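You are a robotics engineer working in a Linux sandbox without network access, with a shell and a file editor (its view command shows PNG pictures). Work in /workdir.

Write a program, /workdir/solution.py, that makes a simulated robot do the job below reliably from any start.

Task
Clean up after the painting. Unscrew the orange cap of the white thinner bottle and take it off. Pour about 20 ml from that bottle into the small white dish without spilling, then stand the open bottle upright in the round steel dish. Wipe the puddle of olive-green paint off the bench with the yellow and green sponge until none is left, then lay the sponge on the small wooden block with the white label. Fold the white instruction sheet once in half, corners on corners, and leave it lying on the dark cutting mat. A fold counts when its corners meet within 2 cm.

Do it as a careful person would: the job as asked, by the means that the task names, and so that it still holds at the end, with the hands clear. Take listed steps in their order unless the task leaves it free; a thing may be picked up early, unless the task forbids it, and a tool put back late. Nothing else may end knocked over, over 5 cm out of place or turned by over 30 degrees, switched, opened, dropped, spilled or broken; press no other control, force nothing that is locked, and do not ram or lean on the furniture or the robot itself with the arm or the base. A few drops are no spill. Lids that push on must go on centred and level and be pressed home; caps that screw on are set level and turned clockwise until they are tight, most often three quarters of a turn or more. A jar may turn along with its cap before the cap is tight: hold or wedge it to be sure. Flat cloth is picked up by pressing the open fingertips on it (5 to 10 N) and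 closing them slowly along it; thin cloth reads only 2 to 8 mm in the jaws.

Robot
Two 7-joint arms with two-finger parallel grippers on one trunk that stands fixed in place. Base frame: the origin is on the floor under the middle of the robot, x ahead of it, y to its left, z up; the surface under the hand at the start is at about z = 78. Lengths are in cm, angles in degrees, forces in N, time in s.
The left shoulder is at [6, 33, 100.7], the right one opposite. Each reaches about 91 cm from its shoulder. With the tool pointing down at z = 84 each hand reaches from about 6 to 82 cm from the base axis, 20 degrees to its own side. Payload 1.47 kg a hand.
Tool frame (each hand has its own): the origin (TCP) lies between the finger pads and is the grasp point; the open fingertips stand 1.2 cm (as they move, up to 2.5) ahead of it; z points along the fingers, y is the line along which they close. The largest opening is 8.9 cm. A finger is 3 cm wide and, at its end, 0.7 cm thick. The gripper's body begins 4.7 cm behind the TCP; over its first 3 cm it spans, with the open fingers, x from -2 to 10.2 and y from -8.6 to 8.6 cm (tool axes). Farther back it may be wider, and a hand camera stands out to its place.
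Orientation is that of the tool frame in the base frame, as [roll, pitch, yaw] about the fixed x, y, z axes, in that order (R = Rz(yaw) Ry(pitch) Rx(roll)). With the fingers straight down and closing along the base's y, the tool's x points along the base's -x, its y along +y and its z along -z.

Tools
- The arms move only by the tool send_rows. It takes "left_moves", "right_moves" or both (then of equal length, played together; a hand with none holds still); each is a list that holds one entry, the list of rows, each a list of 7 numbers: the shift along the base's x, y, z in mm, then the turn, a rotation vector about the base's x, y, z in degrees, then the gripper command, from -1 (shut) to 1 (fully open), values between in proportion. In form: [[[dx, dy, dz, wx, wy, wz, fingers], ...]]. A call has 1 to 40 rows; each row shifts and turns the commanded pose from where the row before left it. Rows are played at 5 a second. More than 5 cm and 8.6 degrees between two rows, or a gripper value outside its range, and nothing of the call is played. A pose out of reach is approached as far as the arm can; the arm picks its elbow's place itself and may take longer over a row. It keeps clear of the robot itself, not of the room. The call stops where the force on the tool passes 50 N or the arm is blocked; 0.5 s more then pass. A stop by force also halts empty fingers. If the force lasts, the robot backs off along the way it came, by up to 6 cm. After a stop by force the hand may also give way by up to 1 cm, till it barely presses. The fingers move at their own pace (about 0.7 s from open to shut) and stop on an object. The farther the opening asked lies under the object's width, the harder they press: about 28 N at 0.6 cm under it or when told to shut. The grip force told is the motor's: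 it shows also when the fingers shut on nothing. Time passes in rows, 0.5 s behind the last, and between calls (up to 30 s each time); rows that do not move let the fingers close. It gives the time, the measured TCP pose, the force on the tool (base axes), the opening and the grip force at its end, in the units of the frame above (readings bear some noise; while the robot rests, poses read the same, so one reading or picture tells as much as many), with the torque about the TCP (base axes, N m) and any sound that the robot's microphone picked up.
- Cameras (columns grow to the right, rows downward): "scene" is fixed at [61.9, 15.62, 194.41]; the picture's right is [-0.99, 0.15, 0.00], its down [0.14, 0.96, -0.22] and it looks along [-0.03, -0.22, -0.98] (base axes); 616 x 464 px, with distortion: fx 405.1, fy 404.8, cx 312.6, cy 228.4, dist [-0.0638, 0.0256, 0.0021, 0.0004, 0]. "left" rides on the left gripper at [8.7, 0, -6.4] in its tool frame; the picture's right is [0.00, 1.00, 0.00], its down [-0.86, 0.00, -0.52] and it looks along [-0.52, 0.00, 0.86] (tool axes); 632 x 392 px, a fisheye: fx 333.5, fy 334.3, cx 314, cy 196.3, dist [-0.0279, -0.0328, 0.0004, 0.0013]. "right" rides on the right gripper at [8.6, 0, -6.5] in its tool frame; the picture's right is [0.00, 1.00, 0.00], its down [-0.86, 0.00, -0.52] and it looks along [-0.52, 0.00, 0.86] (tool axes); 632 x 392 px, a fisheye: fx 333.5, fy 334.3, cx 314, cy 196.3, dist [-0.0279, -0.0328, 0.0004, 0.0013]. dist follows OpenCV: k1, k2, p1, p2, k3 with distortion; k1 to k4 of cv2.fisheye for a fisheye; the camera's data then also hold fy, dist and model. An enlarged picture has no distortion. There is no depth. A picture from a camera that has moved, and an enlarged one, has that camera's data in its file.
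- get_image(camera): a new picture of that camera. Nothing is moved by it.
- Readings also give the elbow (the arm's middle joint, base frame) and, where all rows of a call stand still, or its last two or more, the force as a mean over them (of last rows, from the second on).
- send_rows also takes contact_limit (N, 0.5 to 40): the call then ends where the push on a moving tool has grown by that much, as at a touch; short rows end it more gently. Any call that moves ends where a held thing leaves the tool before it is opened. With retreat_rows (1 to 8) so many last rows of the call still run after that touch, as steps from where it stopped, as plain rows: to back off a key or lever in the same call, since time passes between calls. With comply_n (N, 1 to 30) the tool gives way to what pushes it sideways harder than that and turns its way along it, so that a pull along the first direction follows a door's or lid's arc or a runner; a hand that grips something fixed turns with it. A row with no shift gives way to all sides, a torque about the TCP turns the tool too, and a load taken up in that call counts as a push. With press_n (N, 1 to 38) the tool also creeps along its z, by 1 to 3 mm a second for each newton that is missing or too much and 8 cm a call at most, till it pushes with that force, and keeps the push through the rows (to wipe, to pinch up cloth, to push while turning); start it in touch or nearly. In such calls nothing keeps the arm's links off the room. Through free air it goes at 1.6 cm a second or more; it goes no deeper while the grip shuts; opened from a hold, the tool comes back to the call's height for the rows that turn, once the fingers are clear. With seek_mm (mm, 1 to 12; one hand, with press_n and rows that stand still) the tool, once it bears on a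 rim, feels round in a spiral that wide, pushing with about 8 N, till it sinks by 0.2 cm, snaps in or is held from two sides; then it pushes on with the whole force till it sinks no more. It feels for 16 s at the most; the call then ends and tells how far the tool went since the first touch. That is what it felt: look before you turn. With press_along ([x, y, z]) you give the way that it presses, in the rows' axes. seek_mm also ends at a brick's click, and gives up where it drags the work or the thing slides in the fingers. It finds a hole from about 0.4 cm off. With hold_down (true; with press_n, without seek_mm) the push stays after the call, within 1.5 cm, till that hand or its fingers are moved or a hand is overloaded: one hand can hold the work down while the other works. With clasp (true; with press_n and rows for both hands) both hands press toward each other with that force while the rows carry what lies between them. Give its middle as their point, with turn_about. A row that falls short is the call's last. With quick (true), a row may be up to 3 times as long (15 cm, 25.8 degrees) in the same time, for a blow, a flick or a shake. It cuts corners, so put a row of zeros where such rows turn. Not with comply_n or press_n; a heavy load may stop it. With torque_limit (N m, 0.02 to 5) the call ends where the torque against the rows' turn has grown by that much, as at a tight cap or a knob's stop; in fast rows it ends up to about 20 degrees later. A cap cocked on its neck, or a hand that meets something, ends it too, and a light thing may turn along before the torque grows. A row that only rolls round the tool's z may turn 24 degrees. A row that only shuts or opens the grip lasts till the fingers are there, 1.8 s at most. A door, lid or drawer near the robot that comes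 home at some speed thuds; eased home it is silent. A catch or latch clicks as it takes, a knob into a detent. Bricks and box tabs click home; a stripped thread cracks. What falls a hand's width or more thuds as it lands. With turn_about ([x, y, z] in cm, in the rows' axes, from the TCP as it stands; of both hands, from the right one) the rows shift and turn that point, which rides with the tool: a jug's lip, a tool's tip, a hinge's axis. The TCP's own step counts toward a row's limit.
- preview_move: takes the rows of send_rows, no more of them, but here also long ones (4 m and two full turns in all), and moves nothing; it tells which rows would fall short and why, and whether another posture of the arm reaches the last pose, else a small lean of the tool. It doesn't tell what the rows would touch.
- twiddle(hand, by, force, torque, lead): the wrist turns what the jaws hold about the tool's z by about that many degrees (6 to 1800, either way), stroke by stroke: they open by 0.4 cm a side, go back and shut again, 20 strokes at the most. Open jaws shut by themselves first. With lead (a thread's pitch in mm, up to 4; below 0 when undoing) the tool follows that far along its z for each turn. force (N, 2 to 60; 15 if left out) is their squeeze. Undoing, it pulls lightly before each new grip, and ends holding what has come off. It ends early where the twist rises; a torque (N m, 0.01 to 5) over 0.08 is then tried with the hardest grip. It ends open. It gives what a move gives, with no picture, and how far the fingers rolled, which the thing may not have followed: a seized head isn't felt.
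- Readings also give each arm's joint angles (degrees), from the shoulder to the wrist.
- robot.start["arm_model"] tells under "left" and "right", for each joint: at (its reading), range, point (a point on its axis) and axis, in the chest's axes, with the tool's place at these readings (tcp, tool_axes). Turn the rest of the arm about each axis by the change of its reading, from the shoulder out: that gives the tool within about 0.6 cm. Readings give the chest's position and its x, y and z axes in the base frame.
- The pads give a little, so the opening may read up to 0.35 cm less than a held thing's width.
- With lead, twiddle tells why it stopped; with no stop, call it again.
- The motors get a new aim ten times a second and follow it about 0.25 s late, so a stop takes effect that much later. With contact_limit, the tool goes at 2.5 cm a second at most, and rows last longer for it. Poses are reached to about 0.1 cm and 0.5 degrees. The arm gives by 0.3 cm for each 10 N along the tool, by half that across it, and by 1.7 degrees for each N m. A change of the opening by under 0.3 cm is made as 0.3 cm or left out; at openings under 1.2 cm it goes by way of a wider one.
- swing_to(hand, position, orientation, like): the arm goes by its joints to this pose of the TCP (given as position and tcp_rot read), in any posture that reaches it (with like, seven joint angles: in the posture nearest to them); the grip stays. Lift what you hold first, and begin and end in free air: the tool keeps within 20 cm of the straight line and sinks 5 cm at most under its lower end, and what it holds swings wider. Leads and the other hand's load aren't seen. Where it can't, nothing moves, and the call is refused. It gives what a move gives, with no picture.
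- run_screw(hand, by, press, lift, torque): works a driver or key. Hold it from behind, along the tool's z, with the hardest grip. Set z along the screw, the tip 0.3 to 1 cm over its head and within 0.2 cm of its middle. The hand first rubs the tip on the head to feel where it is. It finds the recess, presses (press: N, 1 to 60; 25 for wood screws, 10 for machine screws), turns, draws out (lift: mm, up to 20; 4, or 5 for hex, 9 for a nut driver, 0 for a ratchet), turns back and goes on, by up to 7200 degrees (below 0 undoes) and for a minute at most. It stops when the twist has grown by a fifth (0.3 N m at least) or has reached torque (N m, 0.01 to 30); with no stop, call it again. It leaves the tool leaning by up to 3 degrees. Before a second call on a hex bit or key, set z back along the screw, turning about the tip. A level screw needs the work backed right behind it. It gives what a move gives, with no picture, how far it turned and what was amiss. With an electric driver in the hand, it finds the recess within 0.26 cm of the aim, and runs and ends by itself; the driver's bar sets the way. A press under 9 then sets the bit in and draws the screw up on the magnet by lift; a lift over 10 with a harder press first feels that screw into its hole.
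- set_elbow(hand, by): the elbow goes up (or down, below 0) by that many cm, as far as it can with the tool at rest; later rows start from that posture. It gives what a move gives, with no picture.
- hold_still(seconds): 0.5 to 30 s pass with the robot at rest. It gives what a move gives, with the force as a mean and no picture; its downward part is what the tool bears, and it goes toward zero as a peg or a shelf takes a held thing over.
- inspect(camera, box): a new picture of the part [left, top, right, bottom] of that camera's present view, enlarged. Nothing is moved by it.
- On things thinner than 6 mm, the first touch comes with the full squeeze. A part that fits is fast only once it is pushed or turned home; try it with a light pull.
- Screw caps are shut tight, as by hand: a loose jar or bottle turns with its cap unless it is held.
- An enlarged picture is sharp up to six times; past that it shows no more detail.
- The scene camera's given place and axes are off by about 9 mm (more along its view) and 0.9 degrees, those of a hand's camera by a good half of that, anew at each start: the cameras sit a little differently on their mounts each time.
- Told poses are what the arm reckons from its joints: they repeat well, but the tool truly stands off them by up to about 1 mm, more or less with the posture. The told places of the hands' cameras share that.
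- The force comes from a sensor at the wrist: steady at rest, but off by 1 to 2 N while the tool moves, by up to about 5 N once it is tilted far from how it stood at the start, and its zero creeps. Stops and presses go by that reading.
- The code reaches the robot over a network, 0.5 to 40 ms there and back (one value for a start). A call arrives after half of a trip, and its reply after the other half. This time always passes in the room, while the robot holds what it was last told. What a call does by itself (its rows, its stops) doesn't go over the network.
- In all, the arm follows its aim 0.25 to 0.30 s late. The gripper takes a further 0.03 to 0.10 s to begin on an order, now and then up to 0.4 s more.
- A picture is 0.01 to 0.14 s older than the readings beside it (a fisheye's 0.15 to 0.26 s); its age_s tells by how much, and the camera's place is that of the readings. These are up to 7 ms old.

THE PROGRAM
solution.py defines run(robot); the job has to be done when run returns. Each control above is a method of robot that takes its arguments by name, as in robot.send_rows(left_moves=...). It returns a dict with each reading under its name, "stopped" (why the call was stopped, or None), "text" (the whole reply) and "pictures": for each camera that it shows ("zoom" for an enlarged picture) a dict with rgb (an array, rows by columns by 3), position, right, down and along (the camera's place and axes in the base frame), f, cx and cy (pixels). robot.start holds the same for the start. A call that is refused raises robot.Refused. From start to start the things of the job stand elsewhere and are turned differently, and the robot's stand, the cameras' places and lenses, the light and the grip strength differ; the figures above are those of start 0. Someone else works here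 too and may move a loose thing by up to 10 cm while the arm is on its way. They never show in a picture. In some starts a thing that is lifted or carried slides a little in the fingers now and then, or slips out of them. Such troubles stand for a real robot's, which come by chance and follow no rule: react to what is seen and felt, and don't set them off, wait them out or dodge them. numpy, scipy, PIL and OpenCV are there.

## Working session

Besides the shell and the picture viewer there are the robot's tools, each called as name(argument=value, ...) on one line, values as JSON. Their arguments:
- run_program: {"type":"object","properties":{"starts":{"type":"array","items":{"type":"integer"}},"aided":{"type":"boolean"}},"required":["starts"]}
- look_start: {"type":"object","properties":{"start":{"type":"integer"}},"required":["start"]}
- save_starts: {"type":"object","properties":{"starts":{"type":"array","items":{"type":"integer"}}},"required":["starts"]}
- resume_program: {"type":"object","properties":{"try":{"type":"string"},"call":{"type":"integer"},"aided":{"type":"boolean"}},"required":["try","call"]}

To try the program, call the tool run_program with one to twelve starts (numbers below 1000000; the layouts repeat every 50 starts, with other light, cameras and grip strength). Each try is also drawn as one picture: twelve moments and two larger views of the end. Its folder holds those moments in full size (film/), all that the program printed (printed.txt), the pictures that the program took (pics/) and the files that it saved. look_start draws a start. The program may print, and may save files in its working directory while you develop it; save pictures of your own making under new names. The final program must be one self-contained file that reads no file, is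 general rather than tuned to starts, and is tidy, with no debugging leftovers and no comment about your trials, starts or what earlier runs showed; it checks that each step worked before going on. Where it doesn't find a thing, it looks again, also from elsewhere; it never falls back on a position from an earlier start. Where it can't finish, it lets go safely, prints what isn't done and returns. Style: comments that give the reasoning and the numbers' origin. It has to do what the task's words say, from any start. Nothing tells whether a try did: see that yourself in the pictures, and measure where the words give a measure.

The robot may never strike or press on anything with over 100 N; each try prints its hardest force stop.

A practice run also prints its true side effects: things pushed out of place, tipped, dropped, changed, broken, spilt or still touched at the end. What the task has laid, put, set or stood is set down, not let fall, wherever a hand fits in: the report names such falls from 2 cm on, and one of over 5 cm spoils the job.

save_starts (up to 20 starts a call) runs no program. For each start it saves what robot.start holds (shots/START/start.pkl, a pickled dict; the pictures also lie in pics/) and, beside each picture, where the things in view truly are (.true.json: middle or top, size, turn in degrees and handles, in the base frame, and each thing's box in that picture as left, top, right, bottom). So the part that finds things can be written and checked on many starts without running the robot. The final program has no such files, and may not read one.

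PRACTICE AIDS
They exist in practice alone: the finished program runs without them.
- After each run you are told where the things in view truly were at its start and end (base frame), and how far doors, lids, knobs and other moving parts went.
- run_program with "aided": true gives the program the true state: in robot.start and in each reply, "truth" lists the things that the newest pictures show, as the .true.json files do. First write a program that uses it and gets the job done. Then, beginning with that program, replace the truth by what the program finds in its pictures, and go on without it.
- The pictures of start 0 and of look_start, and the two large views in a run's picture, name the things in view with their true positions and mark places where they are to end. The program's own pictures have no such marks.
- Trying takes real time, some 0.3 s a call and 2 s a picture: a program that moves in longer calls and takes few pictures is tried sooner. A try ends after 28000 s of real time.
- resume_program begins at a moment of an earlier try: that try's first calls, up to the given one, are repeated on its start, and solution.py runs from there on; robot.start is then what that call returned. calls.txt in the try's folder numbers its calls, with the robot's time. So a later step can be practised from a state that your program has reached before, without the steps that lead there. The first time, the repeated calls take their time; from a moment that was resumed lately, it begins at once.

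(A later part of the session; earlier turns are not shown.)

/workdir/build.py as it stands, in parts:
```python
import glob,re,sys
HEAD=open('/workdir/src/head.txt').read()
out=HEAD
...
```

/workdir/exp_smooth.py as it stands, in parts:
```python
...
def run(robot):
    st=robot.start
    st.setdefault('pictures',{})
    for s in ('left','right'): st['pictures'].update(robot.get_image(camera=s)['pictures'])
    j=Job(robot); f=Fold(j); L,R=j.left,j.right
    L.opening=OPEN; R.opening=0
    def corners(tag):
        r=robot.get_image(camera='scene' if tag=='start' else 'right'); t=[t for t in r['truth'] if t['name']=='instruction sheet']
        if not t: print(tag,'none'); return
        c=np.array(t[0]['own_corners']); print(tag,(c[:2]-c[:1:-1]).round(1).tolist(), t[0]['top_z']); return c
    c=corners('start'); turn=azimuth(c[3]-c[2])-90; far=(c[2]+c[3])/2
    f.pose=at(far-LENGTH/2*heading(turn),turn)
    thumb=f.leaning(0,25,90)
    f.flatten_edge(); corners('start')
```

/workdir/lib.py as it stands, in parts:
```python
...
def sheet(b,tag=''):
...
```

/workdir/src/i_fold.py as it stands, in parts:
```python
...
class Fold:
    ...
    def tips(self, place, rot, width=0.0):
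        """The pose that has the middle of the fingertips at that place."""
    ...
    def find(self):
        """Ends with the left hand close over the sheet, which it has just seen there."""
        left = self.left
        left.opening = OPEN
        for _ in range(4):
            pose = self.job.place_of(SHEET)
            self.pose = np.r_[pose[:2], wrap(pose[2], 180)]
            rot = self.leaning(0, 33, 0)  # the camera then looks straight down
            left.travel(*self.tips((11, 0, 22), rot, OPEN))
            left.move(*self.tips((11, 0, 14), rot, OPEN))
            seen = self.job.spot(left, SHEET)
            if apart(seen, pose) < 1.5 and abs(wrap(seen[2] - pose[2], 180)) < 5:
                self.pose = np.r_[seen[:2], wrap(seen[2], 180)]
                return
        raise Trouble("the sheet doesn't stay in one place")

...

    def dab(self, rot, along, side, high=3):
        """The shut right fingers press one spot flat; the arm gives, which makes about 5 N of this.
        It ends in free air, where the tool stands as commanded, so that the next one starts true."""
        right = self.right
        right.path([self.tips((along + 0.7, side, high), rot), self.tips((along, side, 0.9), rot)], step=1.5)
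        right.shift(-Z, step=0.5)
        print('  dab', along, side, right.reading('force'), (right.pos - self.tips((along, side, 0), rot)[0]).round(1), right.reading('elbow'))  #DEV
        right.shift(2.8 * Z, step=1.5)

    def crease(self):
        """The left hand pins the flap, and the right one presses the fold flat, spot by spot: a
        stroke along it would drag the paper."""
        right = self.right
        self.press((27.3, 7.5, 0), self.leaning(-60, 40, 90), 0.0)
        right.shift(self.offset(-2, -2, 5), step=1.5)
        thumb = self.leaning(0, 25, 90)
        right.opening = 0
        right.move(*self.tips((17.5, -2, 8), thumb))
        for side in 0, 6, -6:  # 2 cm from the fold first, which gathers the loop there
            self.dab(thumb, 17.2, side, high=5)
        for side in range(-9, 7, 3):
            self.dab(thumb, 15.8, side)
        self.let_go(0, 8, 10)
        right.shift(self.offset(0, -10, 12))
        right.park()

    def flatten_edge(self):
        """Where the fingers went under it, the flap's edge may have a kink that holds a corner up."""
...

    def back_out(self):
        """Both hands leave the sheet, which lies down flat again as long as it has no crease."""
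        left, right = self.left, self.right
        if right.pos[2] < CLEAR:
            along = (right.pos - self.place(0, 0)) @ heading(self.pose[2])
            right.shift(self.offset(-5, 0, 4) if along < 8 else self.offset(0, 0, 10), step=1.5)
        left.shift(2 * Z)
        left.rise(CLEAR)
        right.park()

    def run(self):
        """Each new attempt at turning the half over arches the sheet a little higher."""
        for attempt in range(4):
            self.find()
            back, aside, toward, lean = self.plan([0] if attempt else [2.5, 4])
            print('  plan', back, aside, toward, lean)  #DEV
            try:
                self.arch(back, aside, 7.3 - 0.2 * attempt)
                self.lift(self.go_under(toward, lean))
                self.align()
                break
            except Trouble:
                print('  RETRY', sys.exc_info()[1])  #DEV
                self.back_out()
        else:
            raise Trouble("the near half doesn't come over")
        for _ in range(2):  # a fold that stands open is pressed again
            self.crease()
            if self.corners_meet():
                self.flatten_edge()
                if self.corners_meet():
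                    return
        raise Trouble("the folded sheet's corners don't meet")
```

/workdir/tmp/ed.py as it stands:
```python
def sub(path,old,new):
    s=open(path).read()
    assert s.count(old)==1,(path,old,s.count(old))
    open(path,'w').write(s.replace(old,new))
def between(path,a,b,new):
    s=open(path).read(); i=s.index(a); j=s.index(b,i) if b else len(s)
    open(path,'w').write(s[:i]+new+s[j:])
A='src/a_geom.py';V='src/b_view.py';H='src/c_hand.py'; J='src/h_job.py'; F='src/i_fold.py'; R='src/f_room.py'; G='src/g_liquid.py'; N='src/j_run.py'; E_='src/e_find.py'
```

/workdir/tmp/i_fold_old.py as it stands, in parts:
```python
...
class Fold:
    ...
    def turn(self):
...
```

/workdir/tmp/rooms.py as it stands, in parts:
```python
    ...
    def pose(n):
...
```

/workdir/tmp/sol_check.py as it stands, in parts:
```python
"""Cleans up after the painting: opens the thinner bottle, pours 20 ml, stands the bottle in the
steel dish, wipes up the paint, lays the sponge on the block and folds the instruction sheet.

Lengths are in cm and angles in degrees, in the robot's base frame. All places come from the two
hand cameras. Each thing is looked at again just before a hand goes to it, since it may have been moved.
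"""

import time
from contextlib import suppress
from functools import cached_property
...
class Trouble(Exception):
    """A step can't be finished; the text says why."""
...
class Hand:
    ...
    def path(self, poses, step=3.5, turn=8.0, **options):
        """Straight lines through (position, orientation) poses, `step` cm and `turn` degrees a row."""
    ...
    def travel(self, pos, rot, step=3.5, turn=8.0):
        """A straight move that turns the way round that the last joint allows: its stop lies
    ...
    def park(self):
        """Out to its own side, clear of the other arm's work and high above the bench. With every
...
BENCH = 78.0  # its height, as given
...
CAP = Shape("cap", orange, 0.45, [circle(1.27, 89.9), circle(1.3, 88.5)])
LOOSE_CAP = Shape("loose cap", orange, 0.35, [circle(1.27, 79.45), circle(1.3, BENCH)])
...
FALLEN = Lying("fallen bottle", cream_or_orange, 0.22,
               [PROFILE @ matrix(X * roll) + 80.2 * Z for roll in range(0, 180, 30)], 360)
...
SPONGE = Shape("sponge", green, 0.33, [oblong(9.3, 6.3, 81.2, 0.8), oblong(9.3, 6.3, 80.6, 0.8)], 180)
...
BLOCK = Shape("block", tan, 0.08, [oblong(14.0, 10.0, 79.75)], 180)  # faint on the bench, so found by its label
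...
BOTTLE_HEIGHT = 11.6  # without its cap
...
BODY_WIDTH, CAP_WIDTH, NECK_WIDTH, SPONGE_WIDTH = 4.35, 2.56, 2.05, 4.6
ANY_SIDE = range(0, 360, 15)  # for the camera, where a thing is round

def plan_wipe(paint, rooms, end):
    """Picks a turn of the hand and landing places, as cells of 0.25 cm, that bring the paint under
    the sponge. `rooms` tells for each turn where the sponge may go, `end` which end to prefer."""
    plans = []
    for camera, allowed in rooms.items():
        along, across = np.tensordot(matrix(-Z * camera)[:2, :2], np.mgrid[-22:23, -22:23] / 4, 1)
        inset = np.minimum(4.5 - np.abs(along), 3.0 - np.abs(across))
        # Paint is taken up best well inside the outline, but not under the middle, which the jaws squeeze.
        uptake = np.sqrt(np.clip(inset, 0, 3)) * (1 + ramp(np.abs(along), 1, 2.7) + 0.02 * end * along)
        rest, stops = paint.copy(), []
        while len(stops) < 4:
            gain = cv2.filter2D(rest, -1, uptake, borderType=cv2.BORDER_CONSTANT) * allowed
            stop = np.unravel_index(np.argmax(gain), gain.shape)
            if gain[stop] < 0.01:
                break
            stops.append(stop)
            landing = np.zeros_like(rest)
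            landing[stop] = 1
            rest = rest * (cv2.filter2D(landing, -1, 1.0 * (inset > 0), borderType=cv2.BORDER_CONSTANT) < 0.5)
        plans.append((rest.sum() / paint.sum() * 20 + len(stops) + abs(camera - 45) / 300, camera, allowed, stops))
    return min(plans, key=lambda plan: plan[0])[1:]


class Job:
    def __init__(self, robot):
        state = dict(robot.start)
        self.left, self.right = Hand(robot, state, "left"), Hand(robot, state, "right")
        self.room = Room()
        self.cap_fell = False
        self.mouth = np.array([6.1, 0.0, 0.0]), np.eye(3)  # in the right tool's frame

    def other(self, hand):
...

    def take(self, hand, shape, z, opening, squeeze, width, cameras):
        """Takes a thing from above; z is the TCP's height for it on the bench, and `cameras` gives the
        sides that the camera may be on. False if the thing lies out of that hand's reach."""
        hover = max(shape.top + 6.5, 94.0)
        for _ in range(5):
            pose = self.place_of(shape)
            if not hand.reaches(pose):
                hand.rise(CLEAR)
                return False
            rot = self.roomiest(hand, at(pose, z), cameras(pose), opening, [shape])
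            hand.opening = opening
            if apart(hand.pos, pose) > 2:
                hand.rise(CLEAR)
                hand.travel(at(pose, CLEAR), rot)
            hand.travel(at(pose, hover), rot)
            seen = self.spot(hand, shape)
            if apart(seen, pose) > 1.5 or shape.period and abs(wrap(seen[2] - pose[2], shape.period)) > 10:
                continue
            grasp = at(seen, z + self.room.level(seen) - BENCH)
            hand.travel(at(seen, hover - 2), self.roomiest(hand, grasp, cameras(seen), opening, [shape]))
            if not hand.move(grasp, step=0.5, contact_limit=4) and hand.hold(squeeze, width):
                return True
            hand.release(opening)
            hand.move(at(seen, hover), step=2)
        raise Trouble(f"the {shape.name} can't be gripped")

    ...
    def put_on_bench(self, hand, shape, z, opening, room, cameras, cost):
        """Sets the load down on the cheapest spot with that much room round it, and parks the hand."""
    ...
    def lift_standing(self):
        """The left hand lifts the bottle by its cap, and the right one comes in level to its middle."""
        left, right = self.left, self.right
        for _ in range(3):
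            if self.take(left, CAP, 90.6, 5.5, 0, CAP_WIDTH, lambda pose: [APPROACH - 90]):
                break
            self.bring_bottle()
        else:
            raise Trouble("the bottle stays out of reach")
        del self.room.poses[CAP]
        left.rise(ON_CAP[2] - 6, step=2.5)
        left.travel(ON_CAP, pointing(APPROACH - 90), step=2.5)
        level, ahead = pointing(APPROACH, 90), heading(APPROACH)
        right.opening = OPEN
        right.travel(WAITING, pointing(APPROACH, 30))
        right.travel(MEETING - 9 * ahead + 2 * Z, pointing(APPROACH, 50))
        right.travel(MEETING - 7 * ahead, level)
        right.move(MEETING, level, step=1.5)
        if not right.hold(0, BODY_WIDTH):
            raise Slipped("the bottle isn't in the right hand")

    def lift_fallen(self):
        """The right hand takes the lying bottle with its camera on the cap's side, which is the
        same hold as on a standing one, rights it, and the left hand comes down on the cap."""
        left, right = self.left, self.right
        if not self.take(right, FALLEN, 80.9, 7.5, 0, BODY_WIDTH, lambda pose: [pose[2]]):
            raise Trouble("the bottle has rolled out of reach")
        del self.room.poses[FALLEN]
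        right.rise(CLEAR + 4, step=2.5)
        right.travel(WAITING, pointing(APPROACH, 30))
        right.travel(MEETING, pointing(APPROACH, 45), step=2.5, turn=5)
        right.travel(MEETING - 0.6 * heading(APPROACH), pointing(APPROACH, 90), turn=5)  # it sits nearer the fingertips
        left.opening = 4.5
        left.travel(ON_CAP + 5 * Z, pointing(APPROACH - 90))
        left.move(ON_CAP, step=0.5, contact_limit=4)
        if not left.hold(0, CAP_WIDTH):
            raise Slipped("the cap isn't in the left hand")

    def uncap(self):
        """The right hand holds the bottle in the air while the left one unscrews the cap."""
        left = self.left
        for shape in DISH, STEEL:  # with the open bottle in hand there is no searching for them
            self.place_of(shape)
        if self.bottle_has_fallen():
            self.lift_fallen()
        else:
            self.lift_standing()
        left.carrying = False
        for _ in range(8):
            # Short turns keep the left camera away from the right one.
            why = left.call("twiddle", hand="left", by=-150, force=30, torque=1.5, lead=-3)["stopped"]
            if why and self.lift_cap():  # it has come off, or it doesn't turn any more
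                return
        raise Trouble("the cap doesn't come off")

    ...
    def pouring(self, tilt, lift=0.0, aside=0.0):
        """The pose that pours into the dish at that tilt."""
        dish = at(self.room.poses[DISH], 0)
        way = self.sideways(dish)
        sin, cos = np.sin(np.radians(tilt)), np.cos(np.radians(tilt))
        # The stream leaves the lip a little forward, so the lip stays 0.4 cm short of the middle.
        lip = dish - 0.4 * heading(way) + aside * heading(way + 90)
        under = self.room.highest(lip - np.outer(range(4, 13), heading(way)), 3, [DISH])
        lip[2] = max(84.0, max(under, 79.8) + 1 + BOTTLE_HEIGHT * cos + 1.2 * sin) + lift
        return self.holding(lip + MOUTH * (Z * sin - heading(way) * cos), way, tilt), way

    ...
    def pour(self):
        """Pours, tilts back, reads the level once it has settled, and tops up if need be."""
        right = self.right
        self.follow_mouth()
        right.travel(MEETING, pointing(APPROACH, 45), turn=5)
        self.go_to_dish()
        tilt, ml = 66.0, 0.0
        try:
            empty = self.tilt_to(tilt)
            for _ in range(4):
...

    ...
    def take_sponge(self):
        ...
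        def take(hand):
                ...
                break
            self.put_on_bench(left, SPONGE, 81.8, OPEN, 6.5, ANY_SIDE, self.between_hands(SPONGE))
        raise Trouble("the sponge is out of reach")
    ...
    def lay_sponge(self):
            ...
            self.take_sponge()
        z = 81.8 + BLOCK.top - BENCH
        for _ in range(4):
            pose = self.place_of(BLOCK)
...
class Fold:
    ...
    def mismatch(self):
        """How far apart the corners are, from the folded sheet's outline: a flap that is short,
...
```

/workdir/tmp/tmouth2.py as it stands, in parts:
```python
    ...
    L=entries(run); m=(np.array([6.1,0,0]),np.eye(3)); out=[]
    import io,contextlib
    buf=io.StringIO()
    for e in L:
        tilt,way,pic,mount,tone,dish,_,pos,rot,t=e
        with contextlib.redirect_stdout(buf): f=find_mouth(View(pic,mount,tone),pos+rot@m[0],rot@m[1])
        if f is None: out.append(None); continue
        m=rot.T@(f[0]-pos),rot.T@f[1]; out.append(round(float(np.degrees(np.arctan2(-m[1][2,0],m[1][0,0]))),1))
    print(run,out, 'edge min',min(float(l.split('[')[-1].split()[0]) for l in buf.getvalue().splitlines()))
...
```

```bash
cd /workdir; python - <<'EOF'
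s=open('exp_smooth.py').read()
s=s[:s.index("    f.flatten_edge()")]+'''    import io,contextlib
    R.travel(*f.tips((20,0,12),thumb))
    for spots in [[(15.3,s) for s in (-9,-6,-3)],[(15.3,s) for s in (0,3,6,9)],[(17,s) for s in (-3,0,3)],[(19,s) for s in (-3,0,3)],[(21,s) for s in (-3,0,3)],[(23,s) for s in (-3,0,3)],[(25,s) for s in (-3,0,3)],[(27,s) for s in (-3,0,3)],[(a,-6) for a in (18,20,22,24,26)],[(a,6) for a in (18,20,22,24,26)]]:
        with contextlib.redirect_stdout(io.StringIO()):
            for a,s in spots: f.dab(thumb,a,s,3.5)
        corners(spots[0])
'''
s=s.replace("t[0]['top_z'])","t[0]['top_z'],[p[2] for p in t[0]['corners']])")
open('exp_smooth.py','w').write(s)
EOF
```

```text
(no output)
```

resume_program(try="046_start10014", call=289, aided=true)

```text
start 10014: the program ran to its end; ended at 691 s after 119 calls; force stops 0; side effects: none; picture: runs/053_start10014/film.png
truly, at the start (base frame, cm): thinner bottle middle [35.9, -47.4, 83.8], turned -171.0 degrees; white mixing dish middle [31.5, -13.2, 79.1], turned -75.0 degrees; dish top [39.0, 38.8, 79.4], turned -84.0 degrees; sponge middle [48.9, 17.9, 79.6]; wooden display base middle [29.1, -32.0, 78.9], turned -141.0 degrees; instruction sheet middle [65.7, -2.5, 78.3], its own corners [[50.2, 6.8, 78.0], [51.7, -13.9, 78.0], [81.1, -11.8, 78.3], [79.6, 8.9, 78.4]], 100% lying open; cutting mat top [75.3, -1.2, 78.3], turned -90.0 degrees; thinner cap middle [35.9, -47.4, 89.2], turned -171.0 degrees; curved black tubing middle [65.0, 13.8, 78.4]; narrow sprue middle [69.8, 20.7, 78.7], turned -90.0 degrees; tweezer leg middle [53.7, -70.9, 78.4], turned to -0.0 degrees (shut 0.0, open 6.0); steel tweezers middle [54.3, -71.7, 78.4], turned -90.0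 degrees; left mouse button middle [65.3, -25.0, 81.0], turned to -0.0 degrees (shut 0.0, open 2.0); black rubber tyre middle [78.7, 12.2, 79.0]; black computer mouse middle [63.0, -26.9, 80.1], turned -87.0 degrees; right mouse button middle [65.6, -28.5, 81.0], turned to -0.0 degrees (shut 0.0, open 2.0)
truly, at the end (base frame, cm): thinner bottle middle [38.9, 38.6, 85.2], turned 135.0 degrees; white mixing dish middle [31.5, -13.2, 79.1], turned -75.0 degrees; dish top [39.0, 38.8, 79.4], turned -84.0 degrees; sponge middle [29.3, -31.9, 81.3]; wooden display base middle [29.1, -32.0, 78.9], turned -141.0 degrees; instruction sheet middle [72.5, -4.7, 78.5], its own corners [[78.9, 6.1, 78.9], [80.4, -14.6, 78.5], [80.5, -14.5, 78.3], [78.9, 6.3, 78.4]], 51% lying open; cutting mat top [75.3, -1.2, 78.3], turned -90.0 degrees; thin wire coil middle [83.4, -4.2, 78.4], turned -90.0 degrees; thin black wire middle [85.0, 0.7, 78.3]; long black tubing middle [83.2, 8.4, 78.4]; black rubber tyre middle [78.7, 12.2, 79.0]; thick wire coil middle [84.3, -8.8, 78.4], turned -90.0 degrees; grey silencer middle [87.9, -5.0, 79.0], turned -90.0 degrees; curved black tubing middle [65.0, 13.8, 78.4]; grey carrier frame middle [89.1, 6.4, 78.7], turned -90.0 degrees; grey mudguard stay middle [86.3, 12.5, 78.8], turned -90.0 degrees
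truly, parts that move: tweezer leg turns from 0 (shut) to 6 (open) degrees: -0 at the start, -0 to -0 on the way, -0 at the end; left mouse button turns from 0 (shut) to 2 (open) degrees: -0 at the start, -0 to -0 on the way, -0 at the end; right mouse button turns from 0 (shut) to 2 (open) degrees: -0 at the start, -0 to -0 on the way, -0 at the end; timer dial turns from 0 (shut) to 355 (open) degrees: 0 at the start, 0 to 0 on the way, 0 at the end; nipper handle turns from 0 (shut) to 18 (open) degrees: -0 at the start, -0 to -0 on the way, -0 at the end; scroll wheel turns from 0 (shut) to 360 (open) degrees: 0 at the start, 0 to 0 on the way, 0 at the end
start [[0.2, -0.2, 0.1], [-0.1, -0.2, 0.9]] 79.9 [78.3, 78.3, 78.8, 78.6]
(15.3, -9) [[0.0, -0.1, 0.1], [-0.2, -0.1, 0.7]] 79.7 [78.3, 78.4, 78.8, 78.6]
(15.3, 0) [[0.1, -0.1, 0.2], [-0.1, -0.1, 0.5]] 79.5 [78.3, 78.4, 78.8, 78.6]
(17, -3) [[0.1, -0.1, 0.6], [0.0, -0.1, 0.1]] 79.8 [78.4, 78.4, 78.8, 78.7]
(19, -3) [[0.1, -0.1, 0.6], [0.0, 0.0, 0.1]] 79.8 [78.4, 78.4, 78.8, 78.7]
(21, -3) [[0.1, -0.1, 0.6], [0.0, -0.1, 0.2]] 79.4 [78.5, 78.4, 78.8, 78.7]
(23, -3) [[0.1, -0.1, 0.8], [0.0, 0.0, 0.1]] 79.4 [78.4, 78.4, 78.8, 78.7]
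(25, -3) [[0.1, -0.1, 0.2], [-0.1, 0.0, 1.4]] 79.9 [78.3, 78.4, 78.9, 78.6]
(27, -3) [[0.1, -0.1, 0.1], [-0.1, 0.0, 1.3]] 79.8 [78.3, 78.4, 78.9, 78.6]
(18, -6) [[0.1, -0.1, 0.2], [-0.1, -0.1, 0.4]] 79.5 [78.7, 78.4, 78.8, 78.6]
(18, 6) [[0.0, -0.2, 0.5], [-0.1, -0.1, 0.1]] 79.7 [78.4, 78.4, 78.9, 78.7]
```

```bash
cd /workdir; python - <<'EOF'
import sys; sys.path.insert(0,'tmp')
from ed import *
old=open('tmp/src_backup_1215/i_fold.py').read()
between(F,'    def dab(self,','    def back_out(self):',old[old.index('    def crease(self):'):old.index('    def back_out(self):')])
between(F,'        for _ in range(2):  # a fold that stands open',None,'''        for _ in range(2):  # a fold that stands open is pressed again
            self.crease()
            self.right.park()
            gap = self.mismatch()
            print('  mismatch', gap)  #DEV
            if gap is not None and gap < 2:  # the task's measure
                return self.left.park()
        raise Trouble("the folded sheet's corners don't meet")
''')
EOF
python build.py tmp/sol_check.py; diff tmp/sol_check.py tmp/solution_046.py && echo same
python - <<'EOF'
import sys; sys.path.insert(0,'tmp')
from ed import *
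sub(J,"        self.mouth = np.array([6.1, 0.0, 0.0]), np.eye(3)  # in the right tool's frame\n",
      "        self.mouth = np.array([BOTTLE_HEIGHT - 5.5, 0.0, 0.0]), np.eye(3)  # its place and axes in the right tool's frame\n")
sub(J,'''        for _ in range(3):
            if self.take(left, CAP, 90.6,''','''        for _ in range(3):
            # From 0.7 cm over the cap's top, the fingertips cover all of it and stay off the bottle's shoulder.
            if self.take(left, CAP, 90.6,''')
sub(J,'''        if not self.take(right, FALLEN, 80.9, 7.5, 0, BODY_WIDTH, lambda pose: [pose[2]]):
''','''        if not self.take(right, FALLEN, 80.9, 7.5, 0, BODY_WIDTH, lambda pose: [pose[2]]):  # fingertips 0.5 cm up
''')
sub(J,'''        left = self.left
        if left.carrying or self.take(left, LOOSE_CAP,''','''        left = self.left
        # The fingertips meet the bench with the TCP at 80.5 cm.
        if left.carrying or self.take(left, LOOSE_CAP,''')
sub(J,"            self.put_on_bench(left, SPONGE, 81.8,","            self.put_on_bench(left, SPONGE, SPONGE_BEARS,")
sub(J,"        z = 81.8 + BLOCK.top - BENCH\n","        z = SPONGE_BEARS + BLOCK.top - BENCH\n")
sub(J,"ANY_SIDE = range","SPONGE_BEARS = 81.8  # the TCP's height when the held sponge meets the bench; squeezed, it bulges by 0.5 cm\nANY_SIDE = range")
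sub(J,"        tilt, ml = 66.0, 0.0\n","        tilt, ml = 66.0, 0.0  # short of where even a nearly full bottle begins to run\n")
sub(J,"        lip[2] = max(84.0,","        # It is 3.75 cm over the rim, or higher where the bottle's bottom has to clear the block or the like.\n        lip[2] = max(84.0,")
sub(J,'''        """Picks a turn of the hand and landing places, as cells of 0.25 cm, that bring the paint under
''' .strip(),'''        """Picks a turn of the hand and landing places, as cells of 0.25 cm, that bring the paint under
'''.strip())
sub(J,"        inset = np.minimum(4.5 - np.abs(along), 3.0 - np.abs(across))\n","        inset = np.minimum(4.5 - np.abs(along), 3.0 - np.abs(across))  # the sponge bears on 9 by 6 cm\n")
sub(J,"            # Short turns keep the left camera away from the right one.\n","            # Short turns keep the left camera away from the right one. A bottle's thread rises about 3 mm a turn.\n")
sub(J,"    def take(self, hand, shape, z, opening, squeeze, width, cameras):\n        \"\"\"Takes a thing from above; z is the TCP's height for it on the bench, and `cameras` gives the\n        sides that the camera may be on. False if the thing lies out of that hand's reach.\"\"\"",
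"    def take(self, hand, shape, z, opening, squeeze, width, cameras):\n        \"\"\"Takes a thing from above. z is the TCP's height for it on the bench; the jaws come with\n        `opening`, are driven to `squeeze` and should stop at `width`; `cameras` gives the sides that\n        the camera may be on for a pose. False if the thing lies out of that hand's reach.\"\"\"")
open('src/head.txt','w').write('''"""Cleans up after the painting: opens the thinner bottle, pours 20 ml, stands the bottle in the
steel dish, wipes up the paint, lays the sponge on the block and folds the instruction sheet.

Lengths are in cm and angles in degrees, in the robot's base frame. All places come from the two
hand cameras, whose mounts are first fitted to marks on the bench. Each thing is looked at again just
before a hand goes to it, since it may have been moved, and each carried thing is felt for after every
call, since it may slip. A step that can't be finished raises Trouble; the hands are then cleared.
"""
''')
EOF
python build.py tmp/sol_check.py; awk 'length>120{print FNR": "$0}' tmp/sol_check.py; cp tmp/dev_solution.py solution.py
```

```text
same
908:         self.mouth = np.array([BOTTLE_HEIGHT - 5.5, 0.0, 0.0]), np.eye(3)  # its place and axes in the right tool's frame
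```

```bash
cd /workdir; python - <<'EOF'
import numpy as np
# volume held at a tilt, from the bottle's outline (inner radius 2.1, shoulder 8.4..10.1, neck 0.97)
x,y,z=np.mgrid[0.1:11.6:0.05,-2.1:2.1:0.05,-2.1:2.1:0.05]
inside=np.hypot(y,z)<np.interp(x,[8.4,10.1],[2.1,0.97]); V=inside.sum()*0.05**3
for t in (45,66,77,85,90):
    c,s=np.cos(np.radians(t)),np.sin(np.radians(t))
    print(t, round((inside&(x*c+z*s<11.6*c-0.97*s)).sum()*0.05**3), 'of', round(V))
import sys; sys.path.insert(0,'tmp')
from ed import *
sub(J,"  # short of where even a nearly full bottle begins to run","  # by its shape, the bottle would have to be three quarters full to run here")
sub(J,"np.eye(3)  # its place and axes in the right tool's frame","np.eye(3)  # place and axes in the right tool's frame")
EOF
for f in runs/04[035]*/log.txt; do awk '$1=="tilt" && $3>0{print $2; exit}' $f; done | sort -n | tr '\n' ' '
```

```text
45 129 of 132
66 115 of 132
77 86 of 132
85 49 of 132
90 27 of 132
86.0 86.0 86.0 86.0 86.0 87.0 87.0 87.0 87.0 87.0 87.0 87.0 87.0 88.0 88.0 88.0 88.0 88.0 88.0 88.0 88.0 89.0 89.0 89.0 89.0 89.0 90.0 90.0 90.0 90.0 90.0 
```

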